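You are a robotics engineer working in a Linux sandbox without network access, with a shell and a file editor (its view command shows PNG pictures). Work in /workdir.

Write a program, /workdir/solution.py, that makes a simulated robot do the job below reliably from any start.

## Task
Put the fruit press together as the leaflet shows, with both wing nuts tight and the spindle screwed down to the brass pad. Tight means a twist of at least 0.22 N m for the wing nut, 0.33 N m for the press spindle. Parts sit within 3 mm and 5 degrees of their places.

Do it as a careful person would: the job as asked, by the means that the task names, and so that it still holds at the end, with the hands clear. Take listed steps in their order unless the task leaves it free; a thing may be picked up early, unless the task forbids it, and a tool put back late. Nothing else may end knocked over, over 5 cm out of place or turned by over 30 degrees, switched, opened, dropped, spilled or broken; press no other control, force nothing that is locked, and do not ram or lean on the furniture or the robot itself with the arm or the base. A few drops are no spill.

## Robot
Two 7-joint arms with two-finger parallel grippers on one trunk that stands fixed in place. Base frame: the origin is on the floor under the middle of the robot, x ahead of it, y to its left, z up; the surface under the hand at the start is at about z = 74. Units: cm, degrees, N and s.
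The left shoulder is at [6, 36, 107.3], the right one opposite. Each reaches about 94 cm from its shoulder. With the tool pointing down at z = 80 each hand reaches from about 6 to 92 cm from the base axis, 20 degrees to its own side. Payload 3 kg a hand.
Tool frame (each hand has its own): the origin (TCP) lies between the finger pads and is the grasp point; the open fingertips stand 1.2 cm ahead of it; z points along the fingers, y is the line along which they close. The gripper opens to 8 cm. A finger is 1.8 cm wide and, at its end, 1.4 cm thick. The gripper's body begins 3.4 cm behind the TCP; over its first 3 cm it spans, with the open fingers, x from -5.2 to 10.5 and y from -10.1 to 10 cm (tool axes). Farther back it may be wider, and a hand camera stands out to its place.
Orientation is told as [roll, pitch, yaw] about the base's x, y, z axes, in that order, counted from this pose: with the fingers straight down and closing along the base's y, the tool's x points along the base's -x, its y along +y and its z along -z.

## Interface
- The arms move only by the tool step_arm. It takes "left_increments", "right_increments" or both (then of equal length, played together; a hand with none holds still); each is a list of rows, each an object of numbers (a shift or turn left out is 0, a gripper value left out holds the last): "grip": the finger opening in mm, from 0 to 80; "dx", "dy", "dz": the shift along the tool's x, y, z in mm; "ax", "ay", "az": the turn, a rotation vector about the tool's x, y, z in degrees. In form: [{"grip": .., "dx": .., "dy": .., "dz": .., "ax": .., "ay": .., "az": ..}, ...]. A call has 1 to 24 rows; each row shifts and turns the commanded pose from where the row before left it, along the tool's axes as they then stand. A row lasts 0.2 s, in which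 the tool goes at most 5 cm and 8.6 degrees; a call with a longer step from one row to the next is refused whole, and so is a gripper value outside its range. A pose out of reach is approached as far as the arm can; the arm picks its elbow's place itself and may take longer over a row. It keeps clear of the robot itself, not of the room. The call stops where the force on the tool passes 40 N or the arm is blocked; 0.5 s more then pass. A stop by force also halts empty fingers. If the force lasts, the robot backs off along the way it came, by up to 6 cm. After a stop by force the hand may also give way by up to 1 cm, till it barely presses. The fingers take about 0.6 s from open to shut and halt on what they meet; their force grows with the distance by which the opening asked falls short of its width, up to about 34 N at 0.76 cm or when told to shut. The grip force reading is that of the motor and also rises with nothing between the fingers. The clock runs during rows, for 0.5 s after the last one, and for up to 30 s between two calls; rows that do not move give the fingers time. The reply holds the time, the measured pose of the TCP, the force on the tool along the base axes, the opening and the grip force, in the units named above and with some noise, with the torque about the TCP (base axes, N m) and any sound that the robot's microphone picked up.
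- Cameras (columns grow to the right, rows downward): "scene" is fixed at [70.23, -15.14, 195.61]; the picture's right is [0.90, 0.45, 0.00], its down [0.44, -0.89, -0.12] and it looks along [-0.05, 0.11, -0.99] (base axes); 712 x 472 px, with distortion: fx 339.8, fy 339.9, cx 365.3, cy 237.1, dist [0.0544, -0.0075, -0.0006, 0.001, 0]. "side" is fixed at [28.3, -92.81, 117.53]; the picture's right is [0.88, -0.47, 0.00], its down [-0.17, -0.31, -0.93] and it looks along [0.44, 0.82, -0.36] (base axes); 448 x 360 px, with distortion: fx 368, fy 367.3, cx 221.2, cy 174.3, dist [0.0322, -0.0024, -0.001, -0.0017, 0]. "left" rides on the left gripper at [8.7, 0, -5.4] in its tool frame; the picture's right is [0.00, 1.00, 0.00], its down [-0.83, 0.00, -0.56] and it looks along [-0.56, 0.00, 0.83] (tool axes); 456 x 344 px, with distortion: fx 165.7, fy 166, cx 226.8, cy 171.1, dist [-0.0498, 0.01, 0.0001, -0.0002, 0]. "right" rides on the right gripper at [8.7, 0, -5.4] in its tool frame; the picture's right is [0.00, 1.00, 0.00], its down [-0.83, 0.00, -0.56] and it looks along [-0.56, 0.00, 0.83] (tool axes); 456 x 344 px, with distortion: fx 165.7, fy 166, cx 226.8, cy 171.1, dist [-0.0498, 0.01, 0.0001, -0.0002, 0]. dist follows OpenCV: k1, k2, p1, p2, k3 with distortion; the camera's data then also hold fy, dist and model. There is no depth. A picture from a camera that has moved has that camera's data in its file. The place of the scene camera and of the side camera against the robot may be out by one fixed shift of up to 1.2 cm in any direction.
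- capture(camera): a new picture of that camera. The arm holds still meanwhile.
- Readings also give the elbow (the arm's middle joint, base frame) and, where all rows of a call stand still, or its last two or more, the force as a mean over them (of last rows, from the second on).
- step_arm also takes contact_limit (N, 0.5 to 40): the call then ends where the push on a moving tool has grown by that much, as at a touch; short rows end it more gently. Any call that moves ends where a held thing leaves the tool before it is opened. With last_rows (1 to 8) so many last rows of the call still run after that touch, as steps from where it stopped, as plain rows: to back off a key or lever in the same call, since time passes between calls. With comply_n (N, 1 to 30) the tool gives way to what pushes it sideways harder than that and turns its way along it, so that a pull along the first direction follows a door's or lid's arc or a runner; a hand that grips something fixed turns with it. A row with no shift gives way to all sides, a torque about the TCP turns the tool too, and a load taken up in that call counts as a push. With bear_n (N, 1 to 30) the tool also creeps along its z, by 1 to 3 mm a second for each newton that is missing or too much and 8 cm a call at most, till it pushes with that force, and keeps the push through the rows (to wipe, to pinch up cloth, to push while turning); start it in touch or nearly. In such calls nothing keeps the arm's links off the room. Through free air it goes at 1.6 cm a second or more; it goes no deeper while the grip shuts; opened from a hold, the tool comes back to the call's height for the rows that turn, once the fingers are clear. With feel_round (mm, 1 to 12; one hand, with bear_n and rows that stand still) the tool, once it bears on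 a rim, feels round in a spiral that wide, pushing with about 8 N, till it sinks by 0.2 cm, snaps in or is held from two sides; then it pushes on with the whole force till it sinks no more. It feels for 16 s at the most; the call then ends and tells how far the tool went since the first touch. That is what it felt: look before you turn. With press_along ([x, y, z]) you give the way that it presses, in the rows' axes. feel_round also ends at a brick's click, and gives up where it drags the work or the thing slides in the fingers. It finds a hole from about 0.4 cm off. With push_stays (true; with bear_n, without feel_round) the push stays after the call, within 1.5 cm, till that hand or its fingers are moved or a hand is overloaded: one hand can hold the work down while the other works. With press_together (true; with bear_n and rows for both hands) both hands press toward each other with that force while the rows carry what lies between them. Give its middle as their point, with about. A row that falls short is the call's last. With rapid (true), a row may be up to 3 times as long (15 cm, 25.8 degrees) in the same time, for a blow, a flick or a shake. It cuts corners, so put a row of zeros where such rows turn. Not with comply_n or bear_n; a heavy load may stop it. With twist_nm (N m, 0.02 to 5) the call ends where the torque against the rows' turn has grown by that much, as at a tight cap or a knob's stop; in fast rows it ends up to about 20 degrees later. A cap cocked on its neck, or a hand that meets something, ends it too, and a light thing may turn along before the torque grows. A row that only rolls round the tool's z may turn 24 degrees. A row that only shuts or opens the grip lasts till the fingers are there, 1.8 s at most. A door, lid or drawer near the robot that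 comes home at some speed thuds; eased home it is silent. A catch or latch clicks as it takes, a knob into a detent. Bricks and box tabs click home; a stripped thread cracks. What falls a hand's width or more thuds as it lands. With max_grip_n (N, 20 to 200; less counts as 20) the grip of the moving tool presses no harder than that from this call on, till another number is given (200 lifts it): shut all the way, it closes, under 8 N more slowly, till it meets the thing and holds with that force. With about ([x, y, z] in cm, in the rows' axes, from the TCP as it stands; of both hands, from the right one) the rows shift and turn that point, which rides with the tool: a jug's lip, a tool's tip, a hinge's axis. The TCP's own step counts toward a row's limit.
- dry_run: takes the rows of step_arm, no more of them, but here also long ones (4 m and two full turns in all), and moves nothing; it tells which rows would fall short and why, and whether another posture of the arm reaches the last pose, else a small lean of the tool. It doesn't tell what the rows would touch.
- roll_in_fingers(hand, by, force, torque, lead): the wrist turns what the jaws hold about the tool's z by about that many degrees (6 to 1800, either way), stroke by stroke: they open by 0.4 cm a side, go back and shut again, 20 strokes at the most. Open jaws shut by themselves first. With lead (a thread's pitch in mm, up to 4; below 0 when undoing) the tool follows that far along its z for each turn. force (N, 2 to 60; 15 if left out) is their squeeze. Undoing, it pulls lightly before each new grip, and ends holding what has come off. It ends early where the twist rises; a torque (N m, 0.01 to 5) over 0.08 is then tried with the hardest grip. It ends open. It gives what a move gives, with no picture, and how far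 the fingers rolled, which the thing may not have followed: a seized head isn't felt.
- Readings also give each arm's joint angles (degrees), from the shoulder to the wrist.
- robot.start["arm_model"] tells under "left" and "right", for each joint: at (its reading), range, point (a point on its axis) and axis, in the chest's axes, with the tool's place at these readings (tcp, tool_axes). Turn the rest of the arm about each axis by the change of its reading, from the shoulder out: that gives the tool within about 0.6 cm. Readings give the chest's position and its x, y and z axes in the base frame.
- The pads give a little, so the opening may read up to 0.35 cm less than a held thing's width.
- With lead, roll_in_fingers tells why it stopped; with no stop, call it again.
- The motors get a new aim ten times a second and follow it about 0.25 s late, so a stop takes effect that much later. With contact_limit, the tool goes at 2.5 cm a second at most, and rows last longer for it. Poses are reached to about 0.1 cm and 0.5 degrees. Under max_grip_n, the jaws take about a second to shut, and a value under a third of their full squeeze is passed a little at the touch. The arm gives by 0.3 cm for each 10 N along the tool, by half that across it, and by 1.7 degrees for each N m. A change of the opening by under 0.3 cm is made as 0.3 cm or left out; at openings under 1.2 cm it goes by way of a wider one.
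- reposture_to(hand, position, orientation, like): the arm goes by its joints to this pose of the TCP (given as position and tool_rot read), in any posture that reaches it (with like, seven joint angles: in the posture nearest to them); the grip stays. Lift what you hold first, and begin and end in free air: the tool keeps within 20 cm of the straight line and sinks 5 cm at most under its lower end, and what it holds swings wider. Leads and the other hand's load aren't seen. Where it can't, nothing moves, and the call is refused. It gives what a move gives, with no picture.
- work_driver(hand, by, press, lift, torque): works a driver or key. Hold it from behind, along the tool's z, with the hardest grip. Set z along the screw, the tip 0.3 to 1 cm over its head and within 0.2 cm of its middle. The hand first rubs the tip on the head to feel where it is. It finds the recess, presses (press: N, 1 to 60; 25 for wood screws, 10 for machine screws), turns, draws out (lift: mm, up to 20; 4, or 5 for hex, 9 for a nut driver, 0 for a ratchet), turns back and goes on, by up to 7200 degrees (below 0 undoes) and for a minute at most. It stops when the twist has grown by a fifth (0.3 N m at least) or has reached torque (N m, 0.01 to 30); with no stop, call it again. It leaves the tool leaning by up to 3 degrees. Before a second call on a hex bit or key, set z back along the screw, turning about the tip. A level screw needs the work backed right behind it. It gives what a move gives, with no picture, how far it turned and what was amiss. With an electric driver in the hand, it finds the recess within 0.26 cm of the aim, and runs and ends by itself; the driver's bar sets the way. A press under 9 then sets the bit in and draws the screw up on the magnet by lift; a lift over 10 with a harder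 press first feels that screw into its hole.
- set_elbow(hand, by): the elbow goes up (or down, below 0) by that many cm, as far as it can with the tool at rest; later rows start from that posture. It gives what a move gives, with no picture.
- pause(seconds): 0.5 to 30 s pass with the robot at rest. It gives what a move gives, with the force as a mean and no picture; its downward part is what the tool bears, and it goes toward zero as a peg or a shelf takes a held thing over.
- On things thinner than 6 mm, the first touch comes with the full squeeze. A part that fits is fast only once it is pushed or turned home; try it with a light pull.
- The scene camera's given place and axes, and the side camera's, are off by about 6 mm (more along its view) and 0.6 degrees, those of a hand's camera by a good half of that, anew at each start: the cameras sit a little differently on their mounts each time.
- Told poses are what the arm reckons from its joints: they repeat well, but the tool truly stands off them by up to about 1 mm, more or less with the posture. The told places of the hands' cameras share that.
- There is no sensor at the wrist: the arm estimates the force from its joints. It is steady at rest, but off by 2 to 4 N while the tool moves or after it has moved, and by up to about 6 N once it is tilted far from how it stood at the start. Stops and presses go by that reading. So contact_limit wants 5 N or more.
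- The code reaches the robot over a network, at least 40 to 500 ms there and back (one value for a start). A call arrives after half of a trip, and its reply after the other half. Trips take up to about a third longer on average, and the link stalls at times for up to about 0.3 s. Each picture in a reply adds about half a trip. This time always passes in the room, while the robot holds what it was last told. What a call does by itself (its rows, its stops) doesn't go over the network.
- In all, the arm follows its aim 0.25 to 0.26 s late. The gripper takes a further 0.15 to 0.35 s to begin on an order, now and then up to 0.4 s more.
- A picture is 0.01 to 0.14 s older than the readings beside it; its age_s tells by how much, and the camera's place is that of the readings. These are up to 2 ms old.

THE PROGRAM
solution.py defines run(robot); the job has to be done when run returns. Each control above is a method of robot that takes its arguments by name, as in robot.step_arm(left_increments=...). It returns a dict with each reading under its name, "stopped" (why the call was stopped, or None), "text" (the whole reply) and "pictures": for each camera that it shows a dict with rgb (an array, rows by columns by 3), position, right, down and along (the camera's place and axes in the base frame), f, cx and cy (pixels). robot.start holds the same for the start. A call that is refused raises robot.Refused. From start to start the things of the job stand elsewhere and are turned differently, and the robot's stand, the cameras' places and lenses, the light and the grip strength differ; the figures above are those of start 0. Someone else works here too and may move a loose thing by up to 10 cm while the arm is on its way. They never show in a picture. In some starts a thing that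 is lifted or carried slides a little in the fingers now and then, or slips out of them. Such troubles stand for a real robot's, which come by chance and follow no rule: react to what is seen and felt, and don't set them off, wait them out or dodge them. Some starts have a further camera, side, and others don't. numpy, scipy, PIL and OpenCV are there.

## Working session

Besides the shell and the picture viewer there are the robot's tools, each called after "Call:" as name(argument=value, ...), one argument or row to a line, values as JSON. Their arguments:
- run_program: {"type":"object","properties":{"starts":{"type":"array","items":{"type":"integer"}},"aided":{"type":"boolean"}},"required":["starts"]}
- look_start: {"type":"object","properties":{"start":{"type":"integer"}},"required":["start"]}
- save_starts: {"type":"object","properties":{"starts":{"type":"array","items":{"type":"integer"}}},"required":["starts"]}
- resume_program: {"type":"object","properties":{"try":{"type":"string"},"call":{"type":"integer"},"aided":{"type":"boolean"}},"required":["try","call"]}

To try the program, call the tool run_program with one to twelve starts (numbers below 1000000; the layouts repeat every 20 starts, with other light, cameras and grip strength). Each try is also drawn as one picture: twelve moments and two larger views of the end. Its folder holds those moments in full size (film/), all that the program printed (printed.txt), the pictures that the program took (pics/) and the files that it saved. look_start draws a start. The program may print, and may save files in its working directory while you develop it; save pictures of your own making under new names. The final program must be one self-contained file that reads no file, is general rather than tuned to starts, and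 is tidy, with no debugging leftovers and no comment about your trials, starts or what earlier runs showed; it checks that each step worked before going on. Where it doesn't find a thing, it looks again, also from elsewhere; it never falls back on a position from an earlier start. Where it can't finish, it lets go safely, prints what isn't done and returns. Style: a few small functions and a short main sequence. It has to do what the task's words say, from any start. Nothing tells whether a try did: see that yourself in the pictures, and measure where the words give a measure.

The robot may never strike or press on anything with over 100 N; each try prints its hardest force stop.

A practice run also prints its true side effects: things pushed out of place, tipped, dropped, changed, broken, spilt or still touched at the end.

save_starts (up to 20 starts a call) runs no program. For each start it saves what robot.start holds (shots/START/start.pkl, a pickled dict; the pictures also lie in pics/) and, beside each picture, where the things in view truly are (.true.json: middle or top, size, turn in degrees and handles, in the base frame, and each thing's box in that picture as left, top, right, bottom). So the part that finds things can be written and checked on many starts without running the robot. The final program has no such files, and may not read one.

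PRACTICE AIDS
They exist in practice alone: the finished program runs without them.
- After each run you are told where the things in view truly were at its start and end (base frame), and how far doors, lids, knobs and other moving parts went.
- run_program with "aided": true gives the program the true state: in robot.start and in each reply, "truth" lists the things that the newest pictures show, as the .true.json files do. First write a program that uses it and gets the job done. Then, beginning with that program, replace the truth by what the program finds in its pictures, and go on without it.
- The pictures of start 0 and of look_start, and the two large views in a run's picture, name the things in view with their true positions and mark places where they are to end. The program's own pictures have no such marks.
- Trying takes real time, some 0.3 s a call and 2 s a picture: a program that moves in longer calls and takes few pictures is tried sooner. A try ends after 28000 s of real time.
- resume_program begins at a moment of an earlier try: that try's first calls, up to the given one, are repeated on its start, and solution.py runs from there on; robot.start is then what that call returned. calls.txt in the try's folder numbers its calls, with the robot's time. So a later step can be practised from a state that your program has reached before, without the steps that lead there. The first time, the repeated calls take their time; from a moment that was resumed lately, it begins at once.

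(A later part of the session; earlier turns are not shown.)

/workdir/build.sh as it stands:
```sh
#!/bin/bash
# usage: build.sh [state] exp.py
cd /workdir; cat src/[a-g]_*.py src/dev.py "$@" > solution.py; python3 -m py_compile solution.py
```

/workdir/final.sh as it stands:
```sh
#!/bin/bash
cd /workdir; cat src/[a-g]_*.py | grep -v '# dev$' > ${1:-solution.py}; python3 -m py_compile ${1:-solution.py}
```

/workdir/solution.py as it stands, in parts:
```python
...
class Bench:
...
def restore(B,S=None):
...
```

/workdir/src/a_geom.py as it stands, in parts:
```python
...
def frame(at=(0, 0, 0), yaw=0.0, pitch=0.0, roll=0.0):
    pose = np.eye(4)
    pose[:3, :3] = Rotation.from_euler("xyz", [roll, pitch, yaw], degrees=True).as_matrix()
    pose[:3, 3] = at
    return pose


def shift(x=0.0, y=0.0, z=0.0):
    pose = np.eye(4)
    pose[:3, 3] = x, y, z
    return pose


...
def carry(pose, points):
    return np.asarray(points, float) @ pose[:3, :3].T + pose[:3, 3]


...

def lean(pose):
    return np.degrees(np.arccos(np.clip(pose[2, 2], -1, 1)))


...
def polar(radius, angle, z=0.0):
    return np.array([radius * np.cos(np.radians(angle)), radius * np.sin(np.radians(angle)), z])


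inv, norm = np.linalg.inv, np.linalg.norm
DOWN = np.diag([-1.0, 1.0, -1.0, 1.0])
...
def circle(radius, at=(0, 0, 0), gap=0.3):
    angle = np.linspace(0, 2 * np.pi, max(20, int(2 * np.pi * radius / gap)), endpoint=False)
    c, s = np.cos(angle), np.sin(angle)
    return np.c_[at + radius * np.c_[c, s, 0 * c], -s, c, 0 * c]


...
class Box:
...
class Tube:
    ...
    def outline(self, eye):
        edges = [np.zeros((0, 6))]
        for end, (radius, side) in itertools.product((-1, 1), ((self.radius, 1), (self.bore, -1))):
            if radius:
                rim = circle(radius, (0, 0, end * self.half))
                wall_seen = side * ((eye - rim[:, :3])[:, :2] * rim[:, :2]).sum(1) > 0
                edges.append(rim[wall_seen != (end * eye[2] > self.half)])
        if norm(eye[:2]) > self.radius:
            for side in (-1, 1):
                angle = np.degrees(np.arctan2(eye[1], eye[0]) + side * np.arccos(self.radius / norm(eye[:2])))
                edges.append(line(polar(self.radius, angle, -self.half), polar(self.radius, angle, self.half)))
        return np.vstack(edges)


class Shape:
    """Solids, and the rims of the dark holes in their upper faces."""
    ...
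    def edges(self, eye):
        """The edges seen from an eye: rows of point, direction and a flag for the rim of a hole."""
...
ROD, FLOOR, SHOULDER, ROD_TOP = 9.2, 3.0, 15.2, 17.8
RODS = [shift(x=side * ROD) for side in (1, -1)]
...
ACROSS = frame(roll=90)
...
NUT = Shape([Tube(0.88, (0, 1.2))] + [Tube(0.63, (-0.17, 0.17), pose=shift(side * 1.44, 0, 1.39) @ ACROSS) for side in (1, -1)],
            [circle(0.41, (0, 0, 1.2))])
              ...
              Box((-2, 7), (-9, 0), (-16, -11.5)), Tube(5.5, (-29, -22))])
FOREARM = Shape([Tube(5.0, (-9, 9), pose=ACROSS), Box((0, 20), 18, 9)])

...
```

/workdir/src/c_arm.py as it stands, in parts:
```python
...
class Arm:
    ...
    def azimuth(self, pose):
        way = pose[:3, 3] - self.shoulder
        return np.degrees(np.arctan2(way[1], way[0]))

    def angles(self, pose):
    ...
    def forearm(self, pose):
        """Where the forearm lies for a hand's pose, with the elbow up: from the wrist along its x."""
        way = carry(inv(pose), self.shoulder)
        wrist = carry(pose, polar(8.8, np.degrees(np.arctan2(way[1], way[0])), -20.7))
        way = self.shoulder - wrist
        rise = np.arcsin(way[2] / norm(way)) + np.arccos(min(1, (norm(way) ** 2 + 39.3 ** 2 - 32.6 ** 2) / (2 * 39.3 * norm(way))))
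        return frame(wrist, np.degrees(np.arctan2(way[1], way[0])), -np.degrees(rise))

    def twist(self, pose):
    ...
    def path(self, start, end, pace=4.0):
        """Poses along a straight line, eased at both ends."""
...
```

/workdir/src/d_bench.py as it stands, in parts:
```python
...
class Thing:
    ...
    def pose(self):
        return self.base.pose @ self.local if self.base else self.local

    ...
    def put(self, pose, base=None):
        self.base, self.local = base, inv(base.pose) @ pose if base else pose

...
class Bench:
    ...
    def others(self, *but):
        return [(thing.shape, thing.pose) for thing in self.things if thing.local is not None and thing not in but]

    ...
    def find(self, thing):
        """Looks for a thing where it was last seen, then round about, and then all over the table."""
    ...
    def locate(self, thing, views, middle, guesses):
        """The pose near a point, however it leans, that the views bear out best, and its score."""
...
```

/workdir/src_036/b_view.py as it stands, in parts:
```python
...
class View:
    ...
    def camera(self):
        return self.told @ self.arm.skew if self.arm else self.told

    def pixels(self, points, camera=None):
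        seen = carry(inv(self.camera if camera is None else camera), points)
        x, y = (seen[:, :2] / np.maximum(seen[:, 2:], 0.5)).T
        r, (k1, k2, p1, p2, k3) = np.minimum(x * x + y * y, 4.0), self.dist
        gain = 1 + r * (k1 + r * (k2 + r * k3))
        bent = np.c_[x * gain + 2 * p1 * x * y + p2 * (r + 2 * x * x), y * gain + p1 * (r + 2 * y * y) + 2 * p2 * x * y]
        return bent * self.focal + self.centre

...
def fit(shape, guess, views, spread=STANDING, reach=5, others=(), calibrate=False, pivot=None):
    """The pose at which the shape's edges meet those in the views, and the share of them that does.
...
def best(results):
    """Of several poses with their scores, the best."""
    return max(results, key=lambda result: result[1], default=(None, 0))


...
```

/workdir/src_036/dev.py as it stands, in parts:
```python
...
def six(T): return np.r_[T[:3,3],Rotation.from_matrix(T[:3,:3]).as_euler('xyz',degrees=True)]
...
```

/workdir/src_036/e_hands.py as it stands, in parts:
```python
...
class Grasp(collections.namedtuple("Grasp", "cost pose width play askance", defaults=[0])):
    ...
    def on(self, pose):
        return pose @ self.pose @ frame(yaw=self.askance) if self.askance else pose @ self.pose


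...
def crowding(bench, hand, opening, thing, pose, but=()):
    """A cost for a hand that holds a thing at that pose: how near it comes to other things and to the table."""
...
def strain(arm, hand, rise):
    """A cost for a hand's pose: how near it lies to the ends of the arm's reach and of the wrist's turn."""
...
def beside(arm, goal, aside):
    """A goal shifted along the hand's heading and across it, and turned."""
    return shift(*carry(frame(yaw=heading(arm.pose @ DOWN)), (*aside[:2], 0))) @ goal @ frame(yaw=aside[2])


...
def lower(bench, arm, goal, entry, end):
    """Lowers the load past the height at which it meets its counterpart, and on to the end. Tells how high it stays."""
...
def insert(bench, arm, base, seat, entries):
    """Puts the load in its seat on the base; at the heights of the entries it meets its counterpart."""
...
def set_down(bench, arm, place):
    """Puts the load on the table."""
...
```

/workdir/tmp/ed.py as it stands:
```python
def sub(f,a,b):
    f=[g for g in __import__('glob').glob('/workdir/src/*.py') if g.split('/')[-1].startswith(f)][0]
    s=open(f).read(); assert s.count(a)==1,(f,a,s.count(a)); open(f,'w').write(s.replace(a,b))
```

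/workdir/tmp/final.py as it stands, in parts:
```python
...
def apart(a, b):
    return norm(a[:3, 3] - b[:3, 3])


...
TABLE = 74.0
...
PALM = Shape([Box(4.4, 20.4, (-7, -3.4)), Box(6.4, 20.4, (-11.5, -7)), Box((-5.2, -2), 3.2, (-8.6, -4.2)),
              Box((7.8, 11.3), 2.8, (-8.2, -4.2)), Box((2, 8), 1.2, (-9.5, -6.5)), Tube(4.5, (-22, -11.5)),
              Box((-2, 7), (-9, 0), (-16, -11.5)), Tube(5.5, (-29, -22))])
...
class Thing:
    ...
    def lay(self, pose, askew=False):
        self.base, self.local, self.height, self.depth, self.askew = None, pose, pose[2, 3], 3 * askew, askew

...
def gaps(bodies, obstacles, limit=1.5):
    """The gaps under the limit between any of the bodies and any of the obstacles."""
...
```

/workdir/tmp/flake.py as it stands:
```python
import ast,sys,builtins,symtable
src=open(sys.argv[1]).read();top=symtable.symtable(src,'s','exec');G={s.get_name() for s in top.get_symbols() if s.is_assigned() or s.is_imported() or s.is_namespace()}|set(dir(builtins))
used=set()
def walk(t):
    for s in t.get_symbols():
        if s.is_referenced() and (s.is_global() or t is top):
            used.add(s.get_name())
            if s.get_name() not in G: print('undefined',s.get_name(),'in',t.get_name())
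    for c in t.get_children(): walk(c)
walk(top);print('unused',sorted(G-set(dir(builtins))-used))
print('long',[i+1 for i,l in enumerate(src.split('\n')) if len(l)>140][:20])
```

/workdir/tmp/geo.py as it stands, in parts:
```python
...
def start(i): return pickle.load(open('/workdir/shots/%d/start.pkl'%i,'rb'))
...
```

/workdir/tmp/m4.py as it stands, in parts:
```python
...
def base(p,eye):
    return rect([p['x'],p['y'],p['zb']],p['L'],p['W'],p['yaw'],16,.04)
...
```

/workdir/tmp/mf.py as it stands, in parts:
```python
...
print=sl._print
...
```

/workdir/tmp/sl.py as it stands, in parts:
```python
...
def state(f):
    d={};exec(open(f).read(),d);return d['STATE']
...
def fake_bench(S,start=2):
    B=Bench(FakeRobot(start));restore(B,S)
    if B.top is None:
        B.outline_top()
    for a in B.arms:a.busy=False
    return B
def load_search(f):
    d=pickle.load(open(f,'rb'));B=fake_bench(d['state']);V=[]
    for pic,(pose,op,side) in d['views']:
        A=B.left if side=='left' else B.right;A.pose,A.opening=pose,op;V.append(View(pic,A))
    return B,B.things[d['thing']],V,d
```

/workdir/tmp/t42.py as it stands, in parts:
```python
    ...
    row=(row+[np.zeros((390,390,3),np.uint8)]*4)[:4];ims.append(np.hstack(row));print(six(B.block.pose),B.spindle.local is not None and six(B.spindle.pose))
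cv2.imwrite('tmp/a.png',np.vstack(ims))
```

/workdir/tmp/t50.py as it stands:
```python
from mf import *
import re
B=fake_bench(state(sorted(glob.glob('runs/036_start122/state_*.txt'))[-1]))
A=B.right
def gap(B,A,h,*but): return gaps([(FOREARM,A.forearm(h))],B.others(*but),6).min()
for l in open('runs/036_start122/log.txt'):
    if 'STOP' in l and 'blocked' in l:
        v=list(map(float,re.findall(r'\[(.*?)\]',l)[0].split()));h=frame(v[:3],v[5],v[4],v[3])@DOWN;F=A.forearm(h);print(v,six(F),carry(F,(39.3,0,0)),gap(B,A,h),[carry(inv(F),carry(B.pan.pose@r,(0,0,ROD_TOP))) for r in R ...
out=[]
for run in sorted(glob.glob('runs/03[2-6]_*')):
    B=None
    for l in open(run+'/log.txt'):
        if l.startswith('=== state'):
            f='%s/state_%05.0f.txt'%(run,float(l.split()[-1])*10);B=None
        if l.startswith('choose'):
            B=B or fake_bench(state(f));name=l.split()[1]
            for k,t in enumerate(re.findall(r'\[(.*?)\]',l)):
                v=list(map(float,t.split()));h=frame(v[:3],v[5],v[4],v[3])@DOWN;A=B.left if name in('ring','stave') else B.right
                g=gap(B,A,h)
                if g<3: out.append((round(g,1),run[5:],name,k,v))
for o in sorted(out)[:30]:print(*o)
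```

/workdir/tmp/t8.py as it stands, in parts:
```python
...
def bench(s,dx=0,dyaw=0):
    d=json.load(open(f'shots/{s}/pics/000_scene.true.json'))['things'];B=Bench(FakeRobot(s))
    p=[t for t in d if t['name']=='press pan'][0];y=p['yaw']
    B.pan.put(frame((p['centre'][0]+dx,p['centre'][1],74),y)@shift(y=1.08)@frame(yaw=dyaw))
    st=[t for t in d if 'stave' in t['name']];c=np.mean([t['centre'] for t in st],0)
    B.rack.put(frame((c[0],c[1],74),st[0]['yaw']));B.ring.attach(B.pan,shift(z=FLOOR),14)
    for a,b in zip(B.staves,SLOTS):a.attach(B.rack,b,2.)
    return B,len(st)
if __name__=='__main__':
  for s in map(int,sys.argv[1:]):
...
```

```bash
cd /workdir && cat > tmp/e59.py <<'E'
from ed import sub
sub('a_','''FOREARM = Shape([Tube(5.0, (-9, 9), pose=ACROSS), Box((0, 20), 18, 9)])''','''FOREARM = Shape([Tube(5.6, (-12, 5)), Box((0, 20), 9, (-11, 5))])''')
sub('c_','''        """Where the forearm lies for a hand's pose, with the elbow up: from the wrist along its x."""
        way = carry(inv(pose), self.shoulder)
        wrist = carry(pose, polar(8.8, np.degrees(np.arctan2(way[1], way[0])), -20.7))
        way = self.shoulder - wrist
        rise = np.arcsin(way[2] / norm(way)) + np.arccos(min(1, (norm(way) ** 2 + 39.3 ** 2 - 32.6 ** 2) / (2 * 39.3 * norm(way))))
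        return frame(wrist, np.degrees(np.arctan2(way[1], way[0])), -np.degrees(rise))
''','''        """The forearm's pose for a hand's pose: at the wrist, with x toward the raised elbow and z along the wrist's hinge."""
        elbow = self.shoulder
        for _ in range(3):
            wrist = pose @ frame((0, 0, -20.7), bearing(carry(inv(pose), elbow))) @ shift(x=8.8)
            way = self.shoulder - wrist[:3, 3]
            rise = np.arcsin(way[2] / norm(way)) + np.arccos(min(1, (way @ way + 39.3 ** 2 - 32.6 ** 2) / (78.6 * norm(way))))
            elbow = wrist[:3, 3] + 39.3 * polar(np.cos(rise), bearing(way), np.sin(rise))
        hinge = wrist @ ACROSS
        return hinge @ frame(yaw=bearing(carry(inv(hinge), elbow)))
''')
sub('c_','''        way = pose[:3, 3] - self.shoulder
        return np.degrees(np.arctan2(way[1], way[0]))
''','''        return bearing(pose[:3, 3] - self.shoulder)
''')
sub('a_','''def lean(pose):
''','''def bearing(way):
    return np.degrees(np.arctan2(way[1], way[0]))


def lean(pose):
''')
sub('a_','''angle = np.degrees(np.arctan2(eye[1], eye[0]) + side * np.arccos(self.radius / norm(eye[:2])))''','''angle = bearing(eye) + side * np.degrees(np.arccos(self.radius / norm(eye[:2])))''')
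E
python3 tmp/e59.py; python3 tmp/t50.py | head -24
```

```text
[69.22, 9.56, 83.69, 0.1, 30.1, -178.3] [  55.06    1.68   99.29  -58.87  -34.21 -142.57] [ 29.25 -18.07 121.39] -0.41349254983574113 [array([-5.73,  0.77, -8.69]), array([ 3.62, 13.72,  0.45])]
[69.32, 9.78, 84.07, -0.5, 30.6, -174.5] [  55.07    1.12   99.17  -60.48  -34.8  -143.01] [ 29.3 -18.3 121.6] -0.359774729871714 [array([-5.94,  0.51, -8.92]), array([ 3.25, 13.26,  0.64])]
-5.5 036_start122 nut 0 [69.07, 9.44, 76.39, -0.0, 30.0, -176.13]
-5.5 036_start122 nut 0 [69.13, 9.28, 76.39, 0.0, 30.0, -176.07]
-5.4 036_start122 nut 0 [69.0, 9.5, 76.39, 0.0, 30.0, -179.31]
-5.4 036_start122 nut 0 [69.01, 9.33, 76.39, -0.0, 30.0, -164.4]
-2.1 036_start122 nut 0 [69.31, 9.53, 76.52, -0.0, -10.0, 6.79]
-2.1 036_start122 nut 0 [69.46, 9.36, 76.52, -0.0, -10.0, 1.63]
-2.0 036_start122 nut 0 [69.45, 9.5, 76.52, -0.0, -10.0, 0.61]
1.6 034_start114 ring 1 [60.32, 8.19, 78.51, 0.0, 0.0, -69.83]
1.6 036_start122 nut 0 [69.02, 9.77, 76.54, -0.0, 0.0, -20.47]
1.7 032_start15 ring 1 [55.68, -1.75, 78.5, 0.0, 0.0, -73.05]
1.7 033_start15 ring 1 [55.71, -1.75, 78.51, 0.0, 0.0, -73.06]
1.7 036_start122 nut 0 [69.35, 9.77, 76.54, -0.0, 0.0, -18.67]
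1.8 033_start14 ring 1 [60.3, 8.19, 78.51, 0.0, 0.0, -69.97]
1.8 033_start15 ring 1 [55.7, -1.74, 78.5, 0.0, 0.0, -73.02]
1.8 034_start117 ring 1 [70.05, -2.15, 78.51, 0.0, 0.0, -75.43]
1.9 032_start12 ring 1 [69.43, -3.69, 78.51, 0.0, 0.0, -76.51]
2.0 032_start14 ring 1 [60.31, 8.2, 78.51, 0.0, 0.0, -69.94]
2.0 033_start14 ring 1 [60.29, 8.17, 78.51, 0.0, 0.0, -69.91]
2.0 033_start17 ring 1 [70.15, -2.04, 78.49, 0.0, 0.0, -75.32]
2.0 033_start19 ring 1 [58.33, -2.1, 78.51, 0.0, 0.0, -82.28]
2.0 034_start115 ring 1 [55.7, -1.71, 78.5, 0.0, 0.0, -72.87]
2.0 035_start10 ring 1 [67.39, -3.46, 78.5, 0.0, 0.0, -75.81]
```

```bash
cd /workdir && cat > tmp/e60.py <<'E'
from ed import sub
sub('e_','def crowding(bench, hand, opening, thing, pose, but=()):','def crowding(bench, arm, hand, opening, thing, pose, but=()):')
sub('e_','''    palm = np.r_[gaps([(PALM, hand)], obstacles + [own]), min(1.5, carry(hand, PALM.skin)[:, 2].min() - TABLE)]
''','''    palm = np.r_[gaps([(PALM, hand), (FOREARM, arm.forearm(hand))], obstacles + [own]),
                 min(1.5, carry(hand, PALM.skin)[:, 2].min() - TABLE)]
''')
sub('e_','crowding(bench, pose @ grasp.pose,','crowding(bench, arm, pose @ grasp.pose,')
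sub('e_','extra = crowding(bench, hand,','extra = crowding(bench, arm, hand,')
sub('e_','[(crowding(bench, hand,','[(crowding(bench, arm, hand,')
sub('g_','''        return strain(arm, place @ inv(arm.held), 16) + crowding(bench, place @ inv(arm.held), arm.opening + 1.6, thing, place)
''','''        hand = place @ inv(arm.held)
        return strain(arm, hand, 16) + crowding(bench, arm, hand, arm.opening + 1.6, thing, place)
''')
sub('d_','''        points = np.vstack([carry(pose, np.vstack(body)) for pose in poses])
''','''        points = np.vstack([carry(pose, np.vstack(body)) for pose in poses]
                           + [carry(arm.forearm(pose), FOREARM.skin) for pose in poses])
''')
# wider search at the block
sub('e_','''            left = lower(bench, arm, beside(arm, base.pose @ seat, aside), entry, next_entry + 0.5)
''','''            goal = beside(arm, base.pose @ seat, np.multiply(aside, 2.3 if base is bench.block else 1))
            left = lower(bench, arm, goal, entry, next_entry + 0.5)
''')
# a second failure at one place calls for a look from all sides
sub('e_','''def take(bench, arm, thing, grasp):
    """Looks twice on the way down, shuts the fingers on the thing and lifts it a little."""
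''','''def approach(bench, arm, thing, grasp):
    """Looks twice on the way down, and shuts the fingers on the thing."""
''')
sub('e_','''    bench.failed_grasps.append(grasp.on(thing.pose))
''','')
sub('e_','''    bench.failed_grasps.clear()
    held = inv(arm.pose) @ hand @ inv(grasp.pose)
''','''

def take(bench, arm, thing, grasp):
    """Grasps a thing and lifts it a little. If that fails twice at one place, the thing may not lie as it seemed to."""
    try:
        approach(bench, arm, thing, grasp)
    except Setback:
        hand = grasp.on(thing.pose)
        if not thing.base and any(apart(hand, other) < 8 for other in bench.failed_grasps):
            thing.lay(thing.pose, askew=True)
        bench.failed_grasps.append(hand)
        raise
    bench.failed_grasps.clear()
    held = inv(arm.pose) @ grasp.on(thing.pose) @ inv(grasp.pose)
''')
sub('g_','''            set_down(bench, arm, place)
    if arm.load:
''','''            set_down(bench, arm, place)
            thing.askew = True
    if arm.load:
''')
sub('g_','''    for thing in bench.things:
        if thing.askew:
''','''    nuts = sorted((nut for nut in bench.nuts if not nut.base and not nut.askew),
                  key=lambda nut: np.inf if nut.local is None else nut.pose[1, 3] - nut.pose[0, 3])
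    for thing in bench.things:
        if thing.askew and not (nuts and thing in bench.nuts):
''')
sub('g_','''    nuts = sorted((nut for nut in bench.nuts if not nut.base),
                  key=lambda nut: np.inf if nut.local is None else nut.pose[1, 3] - nut.pose[0, 3])
''','')
sub('g_','''    """What is still to do, first things first."""''','''    """What is still to do, first things first. A fallen nut waits until the other can no longer be mistaken for it."""''')
E
python3 tmp/e60.py; ./final.sh tmp/final.py; python3 tmp/flake.py tmp/final.py; awk 'length>130' tmp/final.py; sed -n '/^def approach/,/^def slid/p' src/e_hands.py; sed -n '/^def steps/,/^def run/p' src/g_job.py; grep -n "1020\.\|1021\.\|1022\." runs/036_start122/calls.txt | cut -c1-120; ls runs/036_start122/state_1*
```

```text
unused ['ROD', 'radii', 'run', 'x']
long []
def approach(bench, arm, thing, grasp):
    """Looks twice on the way down, and shuts the fingers on the thing."""
    def sight(height, mark):
        arm.go(up(over(grasp.on(thing.pose), 3), height), pace=2.5)
        if not out_of_sight(bench, mark, arm.pose) and bench.sight(mark, [arm.look()], reach=4 if mark.askew else 7) > 2:
            raise Setback(f"the {mark.name} has been moved")

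    bench.cross(arm, up(over(grasp.on(thing.pose), 3), 6), grip=grasp.width + grasp.play)
    sight(6, thing.base or thing)
    thing.loosen()
    sight(0, thing)
    hand = grasp.on(thing.pose)
    arm.go(over(hand, 1.8), pace=1.5)
    if arm.move(hand, pace=1, contact_limit=12) and apart(arm.pose, hand) > 0.3:
        raise Setback(f"the fingers met something at the {thing.name}")
    arm.grip(0)
    show(arm, "  shut")  # dev
    if not grasp.width - 0.5 < arm.opening < grasp.width + 0.3:
        raise Setback(f"the fingers missed the {thing.name}")


def take(bench, arm, thing, grasp):
    """Grasps a thing and lifts it a little. If that fails twice at one place, the thing may not lie as it seemed to."""
    try:
        approach(bench, arm, thing, grasp)
    except Setback:
        hand = grasp.on(thing.pose)
        if not thing.base and any(apart(hand, other) < 8 for other in bench.failed_grasps):
            thing.lay(thing.pose, askew=True)
        bench.failed_grasps.append(hand)
        raise
    bench.failed_grasps.clear()
    held = inv(arm.pose) @ grasp.on(thing.pose) @ inv(grasp.pose)
    arm.load, arm.held, arm.knocked, thing.local = thing, shift(y=(inv(grasp.pose) - held)[1, 3]) @ held, False, None
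    if arm.move(up(arm.aim, max(2.5, thing.depth + 1)), pace=0.5, contact_limit=25):
        raise Setback(f"the {thing.name} does not come free")


def slid(shape, pose, view, others):
def steps(bench):
    """What is still to do, first things first. A fallen nut waits until the other can no longer be mistaken for it."""
    if bench.top is None:
        yield "the survey of the table", Bench.survey
    for arm, thing in ((bench.right, bench.bar), (bench.left, bench.ring)):
        if not arm.calibrated:
            yield f"the check of the {arm.side} camera", Bench.calibrate, arm, thing
    nuts = sorted((nut for nut in bench.nuts if not nut.base and not nut.askew),
                  key=lambda nut: np.inf if nut.local is None else nut.pose[1, 3] - nut.pose[0, 3])
    for thing in bench.things:
        if thing.askew and not (nuts and thing in bench.nuts):
            yield f"picking up the {thing.name}", retrieve, thing
    if not bench.ring.base:
        yield "the ring", seat_ring
    for stave in sorted(bench.staves, key=lambda stave: (bool(stave.base), stave.pose[1, 3])):
        if stave.base is not bench.ring:
            yield "the staves", seat_stave, stave
    for thing, step in ((bench.hoop, seat_hoop), (bench.ram, seat_ram), (bench.pad, seat_pad), (bench.bar, seat_bar)):
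        if not thing.base:
            yield f"the {thing.name}", step
    rods = [rod for rod in RODS if all(apart(rod, nut.local) > 5 for nut in bench.nuts if nut.base)]
    for nut, rod in zip(nuts, sorted(rods, key=lambda rod: (bench.bar.pose @ rod)[1, 3])):
        yield "the wing nuts", fasten_nut, nut, rod
    if bench.spindle.base is not bench.bar:
        yield "the spindle", fasten_spindle


def run(robot):
699:699 1020.9 s step_arm
700:700 1021.0 s capture
701:701 1022.5 s step_arm
runs/036_start122/state_10233.txt
runs/036_start122/state_10895.txt
runs/036_start122/state_11659.txt
runs/036_start122/state_12136.txt
runs/036_start122/state_12648.txt
runs/036_start122/state_13240.txt
runs/036_start122/state_13802.txt
runs/036_start122/state_14378.txt
runs/036_start122/state_14999.txt
runs/036_start122/state_15598.txt
```

```bash
cd /workdir && cat > tmp/e61.py <<'E'
from ed import sub
sub('g_','''    nuts = sorted((nut for nut in bench.nuts if not nut.base and not nut.askew),
                  key=lambda nut: np.inf if nut.local is None else nut.pose[1, 3] - nut.pose[0, 3])
    for thing in bench.things:
        if thing.askew and not (nuts and thing in bench.nuts):
''','''    for thing in bench.things:
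        if thing.askew:
''')
sub('g_','''    rods = [rod for rod in RODS if all(''','''    nuts = sorted((nut for nut in bench.nuts if not nut.base),
                  key=lambda nut: np.inf if nut.local is None else nut.pose[1, 3] - nut.pose[0, 3])
    rods = [rod for rod in RODS if all(''')
sub('g_',''' A fallen nut waits until the other can no longer be mistaken for it.''','')
sub('g_','''    """Looks for a thing that has fallen and brings it a step nearer to standing on the table."""
''','''    """Looks for a thing that has fallen and brings it a step nearer to standing on the table.
    What could be mistaken for it is made sure of first."""
    for nut in bench.nuts:
        if thing in bench.nuts and not nut.askew:
            with contextlib.suppress(Setback):
                bench.find(nut)
''')
E
python3 tmp/e61.py; cat > tmp/t51.py <<'E'
from mf import *
sl.print=lambda *a,**k:None
B,th,V,d=load_search('runs/036_start122/search_03.pkl')
o=[n for n in B.nuts if n is not th][0];print(six(o.pose))
p,s=best(fit(NUT,frame((39.4,-16.4,74),y),V) for y in (140,150,160));print(six(p),s)
for e in (0,.15,.3):
  for f in (2,3):
    B,th,V,d=load_search('runs/036_start122/search_0%d.pkl'%f);o=[n for n in B.nuts if n is not th][0];o.put(shift(e,e/2)@p)
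    pose,score=B.locate(th,V,d['at'],[]);print(e,f,six(pose),score)
E
python3 tmp/t51.py
```

```text
[ 40.67 -16.    74.     0.     0.   105.  ]
[ 39.39 -16.38  73.94   0.     0.   153.15] 0.7243816254416962
0 2 [ 40.48 -14.98  75.09  88.31 -18.29 -26.64] 0.4770142279682818
0 3 [  41.49  -16.48   74.98   92.38  -27.07 -128.35] 0.19853912427772058
0.15 2 [ 41.23 -16.02  75.32  13.44  58.45 179.71] 0.43046096542705214
0.15 3 [ 41.   -26.02  74.03   1.6   -0.99 108.32] -0.27142857142857146
0.3 2 [ 40.9  -14.44  75.56  94.15 -20.23 -25.73] 0.18651139418540286
0.3 3 [ 41.   -26.02  74.03   1.6   -0.99 108.32] -0.27142857142857146
```

```bash
cd /workdir && sed -n 700,704p runs/036_start122/calls.txt; cat > tmp/res.py <<'E'

_init=Bench.__init__
def _resumed(self,robot):
    _init(self,robot)
    if robot.start['clock']>5: restore(self)
Bench.__init__=_resumed
E
./build.sh runs/036_start122/state_10233.txt tmp/res.py; python3 tmp/flake.py solution.py | head -2; rm -rf src_037; cp -r src src_037
```

```text
700 1021.0 s capture
701 1022.5 s step_arm
702 1023.3 s step_arm
703 1028.8 s step_arm
704 1031.0 s step_arm
unused ['ROD', 'lit', 'radii', 'run', 'save', 'time', 'x']
long [1138, 1915, 1916, 1918, 1935, 1938, 1943, 1944, 1949, 1954, 1960]
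```

Call:
resume_program(
  try="036_start122",
  call=702,
)

```text
start 122: the program ran to its end; ended at 2142 s after 440 calls; force stops 0; side effects: none; picture: runs/037_start122/film.png
truly, at the start (base frame, cm): press pan middle [50.9, -0.7, 82.9], turned -91.0 degrees; socket ring middle [62.1, 35.0, 75.0], turned -16.0 degrees; oak stave middle [36.8, 47.1, 79.6], turned -101.0 degrees; oak stave middle [36.0, 42.6, 79.6], turned -101.0 degrees; oak stave middle [35.1, 38.1, 79.6], turned -101.0 degrees; oak stave middle [34.2, 33.6, 79.6], turned -101.0 degrees; oak stave middle [33.3, 29.1, 79.6], turned -101.0 degrees; oak stave middle [32.4, 24.6, 79.6], turned -101.0 degrees; oak stave middle [42.7, 46.0, 79.6], turned -101.0 degrees; oak stave middle [41.9, 41.5, 79.6], turned -101.0 degrees; oak stave middle [41.0, 37.0, 79.6], turned -101.0 degrees; oak stave middle [40.1, 32.4, 79.6], turned -101.0 degrees; oak stave middle [39.2, 27.9, 79.6], turned -101.0 degrees; oak stave middle [38.3, 23.4, 79.6], turned -101.0 degrees; top hoop middle [56.5, -23.7, 74.7], turned -92.0 degrees; beech ram middle [64.2, -41.6, 79.4], turned 47.0 degrees
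truly, at the end (base frame, cm): press pan middle [50.9, -0.7, 82.9], turned -91.0 degrees; socket ring middle [52.0, -0.7, 78.0], turned -91.0 degrees; oak stave middle [47.9, 3.6, 82.4], turned 44.0 degrees; oak stave middle [50.6, 5.1, 82.4], turned 14.0 degrees; oak stave middle [53.7, 5.1, 82.4], turned 164.0 degrees; oak stave middle [56.4, 3.5, 82.4], turned 134.0 degrees; oak stave middle [57.9, 0.7, 82.4], turned -76.0 degrees; oak stave middle [57.8, -2.4, 82.4], turned -106.0 degrees; oak stave middle [46.3, 1.0, 82.4], turned -106.0 degrees; oak stave middle [46.2, -2.1, 82.4], turned -76.0 degrees; oak stave middle [47.7, -4.8, 82.4], turned -46.0 degrees; oak stave middle [50.3, -6.4, 82.4], turned 164.0 degrees; oak stave middle [53.5, -6.5, 82.4], turned 14.0 degrees; oak stave middle [56.2, -5.0, 82.4], turned -136.0 degrees; top hoop middle [52.2, -0.6, 86.9], turned -64.0 degrees; beech ram middle [52.1, -0.7, 82.4], turned 46.0 degrees
Setback with the wing nuts: the nut is not where it was.
Setback with the wing nuts: the nut is not where it was.
Setback with picking up the nut: no way to pick up the fallen nut.
Setback with picking up the nut: no way to pick up the fallen nut.
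Setback with picking up the nut: the left hand did not arrive (stopped in row 4 (left hand): the arm was blocked (forearm on something outside); the commanded pose is now the measured one).
Setback with picking up the nut: no way to pick up the fallen nut.
Setback with picking up the nut: no way to pick up the fallen nut.
Setback with picking up the nut: no way to pick up the fallen nut.
Setback with picking up the nut: no way to pick up the fallen nut.
Setback with picking up the nut: no way to pick up the fallen nut.
Not done: picking up the nut and all that follows.
```

```bash
cd /workdir; grep -v "cand\|elbow\|\[s0" runs/037_start122/log.txt | cut -c1-190 | head -90
```

```text
##### retrieve
=== state at 1024.4
spot nut [ 39.67 -16.33  74.     0.     0.   125.  ] 0.94
  sight nut [ 0.11  0.25 -0.    0.    0.   29.69] 0.86
  search 0 0.56 [ 39.82 -15.85  75.26  79.26 -39.25 -30.13]
  search 1 0.3 [ 39.85 -15.83  75.38  78.79 -38.15 -31.6 ]
  search 2 0.22 [ 91.05 -26.74  77.62  47.44 -46.95  81.82]
  search 3 0.46 [  69.68    9.58   75.17   84.24  -30.7  -153.23]
  search 4 0.24 [  26.55    7.38   74.87   90.18   11.74 -152.73]
  search 5 0.23 [ 40.39 -15.51  75.16  89.63 -19.8  -28.37]
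  search 6 0.61 [ 31.63 -42.45  75.51  87.81 -23.81  95.5 ]
  search 7 0.46 [ 31.38 -43.54  75.53 102.19 -24.15 -61.21]
  search 8 0.11 [  77.97  -13.12   80.35 -117.91  -40.55  -98.56]
##### fasten_nut
=== state at 1256.1
spot pan [51.8 -0.5 74.   0.   0.   0. ] 0.67
  sight pan [-0.01 -0.03  0.    0.    0.    0.14] 0.63
spot nut [ 41.   -15.03  74.     0.     0.   145.  ] 0.67
spot nut [ 40.67 -14.7   74.     0.     0.    20.  ] 0.52
  sight nut [-0.4  -0.16 -0.    0.    0.   30.78] 0.41
spot nut [ 68.33   8.    74.     0.     0.   135.  ] 0.79
spot nut [ 69.33   9.67  74.     0.     0.   105.  ] 0.97
  sight nut [ 0.15 -0.02  0.    0.    0.   -8.59] 0.55
choose nut 3.15 [69.31  9.81 76.54  0.    0.    6.41] [ 36.   -28.    76.54   0.     0.    60.  ]
  sight nut [  0.04  -0.2   -0.     0.     0.   -12.25] 0.47
  sight nut [ 0.12 -0.06 -0.    0.    0.   -1.82] 0.28
Setback with the wing nuts: the nut is not where it was.
##### fasten_nut
=== state at 1332.2
spot pan [52.15 -0.15 74.    0.    0.    0.  ] 0.81
  sight pan [-0.47  0.23 -0.01  0.    0.    7.95] 0.64
spot nut [69.17  9.88 74.    0.    0.   65.  ] 0.94
  sight nut [-0.26 -0.57 -0.    0.    0.   25.67] 0.55
choose nut 4.55 [69.58  9.4  76.54  0.    0.    0.67] [ 36.   -28.    76.54   0.     0.    60.  ]
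  sight nut [ 0.44  0.05  0.    0.    0.   -7.18] 0.45
Setback with the wing nuts: the nut is not where it was.
##### retrieve
=== state at 1379.7
spot nut [ 39.4  -16.38  74.     0.     0.   135.  ] 1.03
  sight nut [ 0.02  0.06 -0.    0.    0.   18.78] 0.81
  search 9 0.66 [ 82.47   0.02  76.23 -39.6   62.59 -84.99]
  search 10 0.68 [ 69.59   9.22  75.01  90.44  17.96 -37.93]
  search 11 0.67 [ 69.61   9.29  75.07  95.5   23.19 -33.85]
  lies nut [ 69.61   9.29  75.07  95.5   23.19 -33.85]
Setback with picking up the nut: no way to pick up the fallen nut.
##### retrieve
=== state at 1503.6
spot nut [ 39.68 -16.4   74.     0.     0.   165.  ] 1.05
  sight nut [  0.3    0.08  -0.     0.     0.   -11.1 ] 0.83
  search 12 0.62 [  69.47    9.93   75.28   83.24  -20.75 -103.88]
  search 13 0.66 [  69.58    9.36   75.7   -13.3    53.47 -150.18]
  lies nut [  69.58    9.36   75.7   -13.3    53.47 -150.18]
Setback with picking up the nut: no way to pick up the fallen nut.
##### retrieve
=== state at 1594.1
spot nut [ 39.7  -16.41  74.     0.     0.   125.  ] 1.03
  sight nut [ 0.18  0.28 -0.    0.    0.   24.46] 0.78
  search 14 0.66 [  69.36    9.95   75.21   90.44  -30.7  -118.35]
  search 15 0.67 [ 69.56   9.4   75.68 -25.05 -57.58  52.72]
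  lies nut [ 69.56   9.4   75.68 -25.05 -57.58  52.72]
choose nut 4.3 [  69.42    9.55   76.53   13.94   19.54 -144.07] [ 58.24  27.59  76.81   0.    50.   -60.  ]
  in the way 0
  sight nut [ 0.02  0.16  0.05 -3.52  0.95 -2.03] 0.37
  STOP t=1681.9 [  69.05   10.22   82.12   14.     19.8  -146.7 ] F [-0.3 -1.  -1.2] T [-0.06  0.12  0.  ] open 3.04 0.2 stopped in row 4 (left hand): the arm was blocked (forearm o {'the le
Setback with picking up the nut: the left hand did not arrive (stopped in row 4 (left hand): the arm was blocked (forearm on something outside); the commanded pose is now the measured one).
##### retrieve
=== state at 1684.4
spot nut [ 39.37 -16.08  74.     0.     0.     0.  ] 1.06
  sight nut [ -0.01   0.3   -0.     0.     0.   -26.8 ] 0.72
  search 16 0.64 [ 69.43  10.02  75.26  86.16 -15.57 -98.8 ]
  search 17 0.68 [ 69.62   9.3   75.04  90.71  25.22 -51.28]
  lies nut [ 69.62   9.3   75.04  90.71  25.22 -51.28]
Setback with picking up the nut: no way to pick up the fallen nut.
##### retrieve
=== state at 1773.3
spot nut [ 39.38 -16.39  74.     0.     0.   135.  ] 1.01
  sight nut [ 0.01 -0.01 -0.    0.    0.   22.11] 0.76
  search 18 0.6 [ 69.64   9.32  75.02  81.41  17.1  -41.54]
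  search 19 0.69 [ 69.59   9.32  75.08  95.82  22.16 -34.77]
  lies nut [ 69.59   9.32  75.08  95.82  22.16 -34.77]
Setback with picking up the nut: no way to pick up the fallen nut.
##### retrieve
=== state at 1866.0
spot nut [ 39.38 -16.37  74.     0.     0.   135.  ] 1.0
  sight nut [-0.02  0.04 -0.    0.    0.   20.38] 0.81
  search 20 0.67 [ 69.58   9.28  74.96  88.82  15.68 -40.13]
  search 21 0.68 [ 69.58   9.33  75.8   12.32 -66.52  27.91]
  lies nut [ 69.58   9.33  75.8   12.32 -66.52  27.91]
Setback with picking up the nut: no way to pick up the fallen nut.
##### retrieve
```

```bash
cd /workdir && grep -n "STOP" runs/037_start122/log.txt | cut -c1-420; cat > tmp/t52.py <<'E'
from mf import *
B=fake_bench(state('runs/037_start122/state_16844.txt'));A=B.left
h=frame((69.05,10.22,82.12),-146.7,19.8,14)@DOWN;F=A.forearm(h);print(six(F),carry(F,(39.3,0,0)),gaps([(FOREARM,F)],B.others(),6).min(),[carry(inv(F),carry(B.pan.pose@r,(0,0,ROD_TOP))) for r in RODS],six(B.pan.pose))
for t in B.things[:10]:
    g=gaps([(FOREARM,F)],[(t.shape,t.pose)],12).min()
    if g<12:print(t.name,g,six(t.pose))
h=frame((69.42,9.55,76.53),-144.07,19.54,13.94)@DOWN;F=A.forearm(h);print(gaps([(FOREARM,F)],B.others(),6).min())
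for f in sorted(glob.glob('runs/037_start122/state_*')): print(f[-9:],six(fake_bench(state(f)).pan.pose))
E
python3 tmp/t52.py; ls runs/037_start122/film | head -20
```

```text
936:  STOP t=1681.9 [  69.05   10.22   82.12   14.     19.8  -146.7 ] F [-0.3 -1.  -1.2] T [-0.06  0.12  0.  ] open 3.04 0.2 stopped in row 4 (left hand): the arm was blocked (forearm o {'the left forearm leant on something, up to 22 N': '', 'stops so far': 1}
[  54.53   16.35   98.17 -111.56  -47.52  158.22] [ 29.88  26.2  127.15] 2.233288079997438 [array([-5.29,  0.38,  8.99]), array([ -9.73, -10.45,  23.19])] [52.16 -0.8  74.    0.    0.   89.16]
pan 3.60021462525318 [52.16 -0.8  74.    0.    0.   89.16]
hoop 7.198795956912428 [52.21 -0.69 86.15  0.    0.   28.32]
bar 2.233288079997438 [52.17 -0.84 89.2   0.    0.   89.17]
ram 11.46786637583336 [52.18 -0.81 76.99  0.    0.   -1.68]
pad 11.717000788679826 [52.18 -0.81 87.09  0.    0.   73.32]
0.6281423558757009
10244.txt [52.13 -0.84 73.99  0.    0.   89.08]
12561.txt [52.13 -0.84 73.99  0.    0.   89.08]
13322.txt [52.15 -0.82 74.    0.    0.   89.22]
13797.txt [52.16 -0.8  74.    0.    0.   89.16]
15036.txt [52.16 -0.8  74.    0.    0.   89.16]
15941.txt [52.16 -0.8  74.    0.    0.   89.16]
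16844.txt [52.16 -0.8  74.    0.    0.   89.16]
17733.txt [52.16 -0.8  74.    0.    0.   89.16]
18660.txt [52.16 -0.8  74.    0.    0.   89.16]
19560.txt [52.16 -0.8  74.    0.    0.   89.16]
20460.txt [52.16 -0.8  74.    0.    0.   89.16]
00_0s.png
01_67s.png
02_119s.png
03_199s.png
04_311s.png
05_481s.png
06_759s.png
07_940s.png
08_1148s.png
09_1428s.png
10_1771s.png
11_2142s.png
```

```bash
cd /workdir && python3 - <<'E'
import sys;sys.path.insert(0,'tmp')
from ed import sub
sub('a_','Shape([Tube(5.6, (-12, 5)), Box((0, 20), 9, (-11, 5))])','Shape([Tube(5.6, (-12, 12)), Box((0, 20), 9, 22)])')
E
python3 tmp/t50.py | sed -n '3,24p'; cat > tmp/t53.py <<'E'
from mf import *
sl.print=lambda *a,**k:None
def crop(v,P,items,r=3.2,size=200):
    u=v.pixels(np.array([P],float))[0];d=norm(v.camera[:3,3]-P);k=max(8,int(166*r/d));s=size/(2*k)
    M=np.array([[s,0,size/2-s*u[0]],[0,s,size/2-s*u[1]]]);im=cv2.warpAffine(np.clip(v.rgb*1.2,0,255).astype(np.uint8),M,(size,size),flags=cv2.INTER_CUBIC)[:,:,::-1].copy()
    for shape,pose in items:
        e=shape.edges(carry(inv(pose),v.camera[:3,3]))
        for a,b in v.pixels(carry(pose,e[:,:3]))@M[:,:2].T+M[:,2]: cv2.circle(im,(int(a),int(b)),1,(0,255,0),-1)
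    return im
if __name__=='__main__':
    B,th,V,d=load_search('runs/037_start122/search_19.pkl');P=(69.6,9.3,75)
    B,th,V2,d2=load_search('runs/037_start122/search_21.pkl')
    rows=[[crop(v,P,[]) for v in V],[crop(v,P,[(NUT,d['pose'])]) for v in V],[crop(v,P,[(NUT,d2['pose'])]) for v in V]]
    cv2.imwrite('tmp/a.png',np.vstack([np.hstack(r) for r in rows]))
E
python3 tmp/t53.py
```

```text
-5.5 036_start122 nut 0 [69.07, 9.44, 76.39, -0.0, 30.0, -176.13]
-5.5 036_start122 nut 0 [69.13, 9.28, 76.39, 0.0, 30.0, -176.07]
-5.4 036_start122 nut 0 [69.0, 9.5, 76.39, 0.0, 30.0, -179.31]
-5.4 036_start122 nut 0 [69.01, 9.33, 76.39, -0.0, 30.0, -164.4]
-2.1 036_start122 nut 0 [69.31, 9.53, 76.52, -0.0, -10.0, 6.79]
-2.1 036_start122 nut 0 [69.46, 9.36, 76.52, -0.0, -10.0, 1.63]
-2.0 036_start122 nut 0 [69.45, 9.5, 76.52, -0.0, -10.0, 0.61]
1.6 034_start114 ring 1 [60.32, 8.19, 78.51, 0.0, 0.0, -69.83]
1.6 036_start122 nut 0 [69.02, 9.77, 76.54, -0.0, 0.0, -20.47]
1.7 032_start15 ring 1 [55.68, -1.75, 78.5, 0.0, 0.0, -73.05]
1.7 033_start15 ring 1 [55.71, -1.75, 78.51, 0.0, 0.0, -73.06]
1.7 036_start122 nut 0 [69.35, 9.77, 76.54, -0.0, 0.0, -18.67]
1.8 033_start14 ring 1 [60.3, 8.19, 78.51, 0.0, 0.0, -69.97]
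1.8 033_start15 ring 1 [55.7, -1.74, 78.5, 0.0, 0.0, -73.02]
1.8 034_start117 ring 1 [70.05, -2.15, 78.51, 0.0, 0.0, -75.43]
1.9 032_start12 ring 1 [69.43, -3.69, 78.51, 0.0, 0.0, -76.51]
2.0 032_start14 ring 1 [60.31, 8.2, 78.51, 0.0, 0.0, -69.94]
2.0 033_start14 ring 1 [60.29, 8.17, 78.51, 0.0, 0.0, -69.91]
2.0 033_start17 ring 1 [70.15, -2.04, 78.49, 0.0, 0.0, -75.32]
2.0 033_start19 ring 1 [58.33, -2.1, 78.51, 0.0, 0.0, -82.28]
2.0 034_start115 ring 1 [55.7, -1.71, 78.5, 0.0, 0.0, -72.87]
2.0 035_start10 ring 1 [67.39, -3.46, 78.5, 0.0, 0.0, -75.81]
```

View /workdir/tmp/a.png

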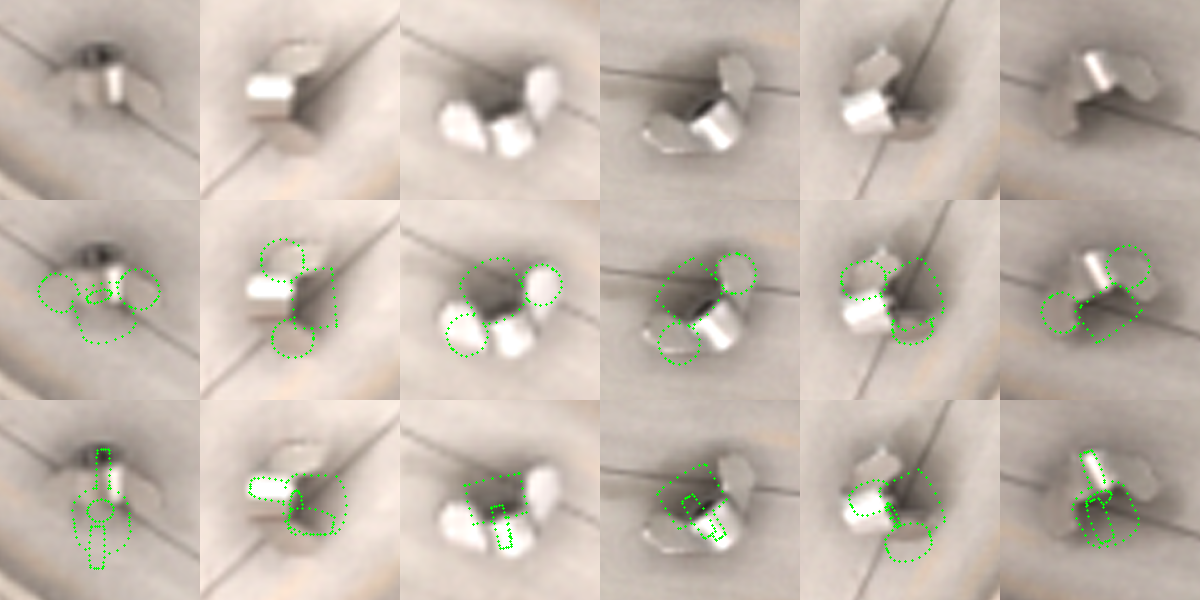

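```bash
cd /workdir; ls; cat final.sh build.sh; wc -l src/*.py; ls runs | tail -20
```

```text
__pycache__
build.sh
final.sh
pics
runs
shots
solution.py
src
src_025
src_031
src_032
src_033
src_034
src_035
src_036
src_037
start0
tmp
#!/bin/bash
cd /workdir; cat src/[a-g]_*.py | grep -v '# dev$' > ${1:-solution.py}; python3 -m py_compile ${1:-solution.py}
#!/bin/bash
# usage: build.sh [state] exp.py
cd /workdir; cat src/[a-g]_*.py src/dev.py "$@" > solution.py; python3 -m py_compile solution.py
  287 src/a_geom.py
  143 src/b_view.py
  109 src/b_wplan.py
   68 src/b_xcloud.py
  171 src/c_arm.py
  418 src/d_bench.py
   58 src/dev.py
  375 src/e_hands.py
   96 src/f_screw.py
  234 src/g_job.py
 1959 total
032_start13
032_start14
032_start15
033_start14
033_start15
033_start17
033_start19
034_start112
034_start114
034_start115
034_start117
035_start10
035_start16
035_start3
035_start6
036_start118
036_start119
036_start121
036_start122
037_start122
```

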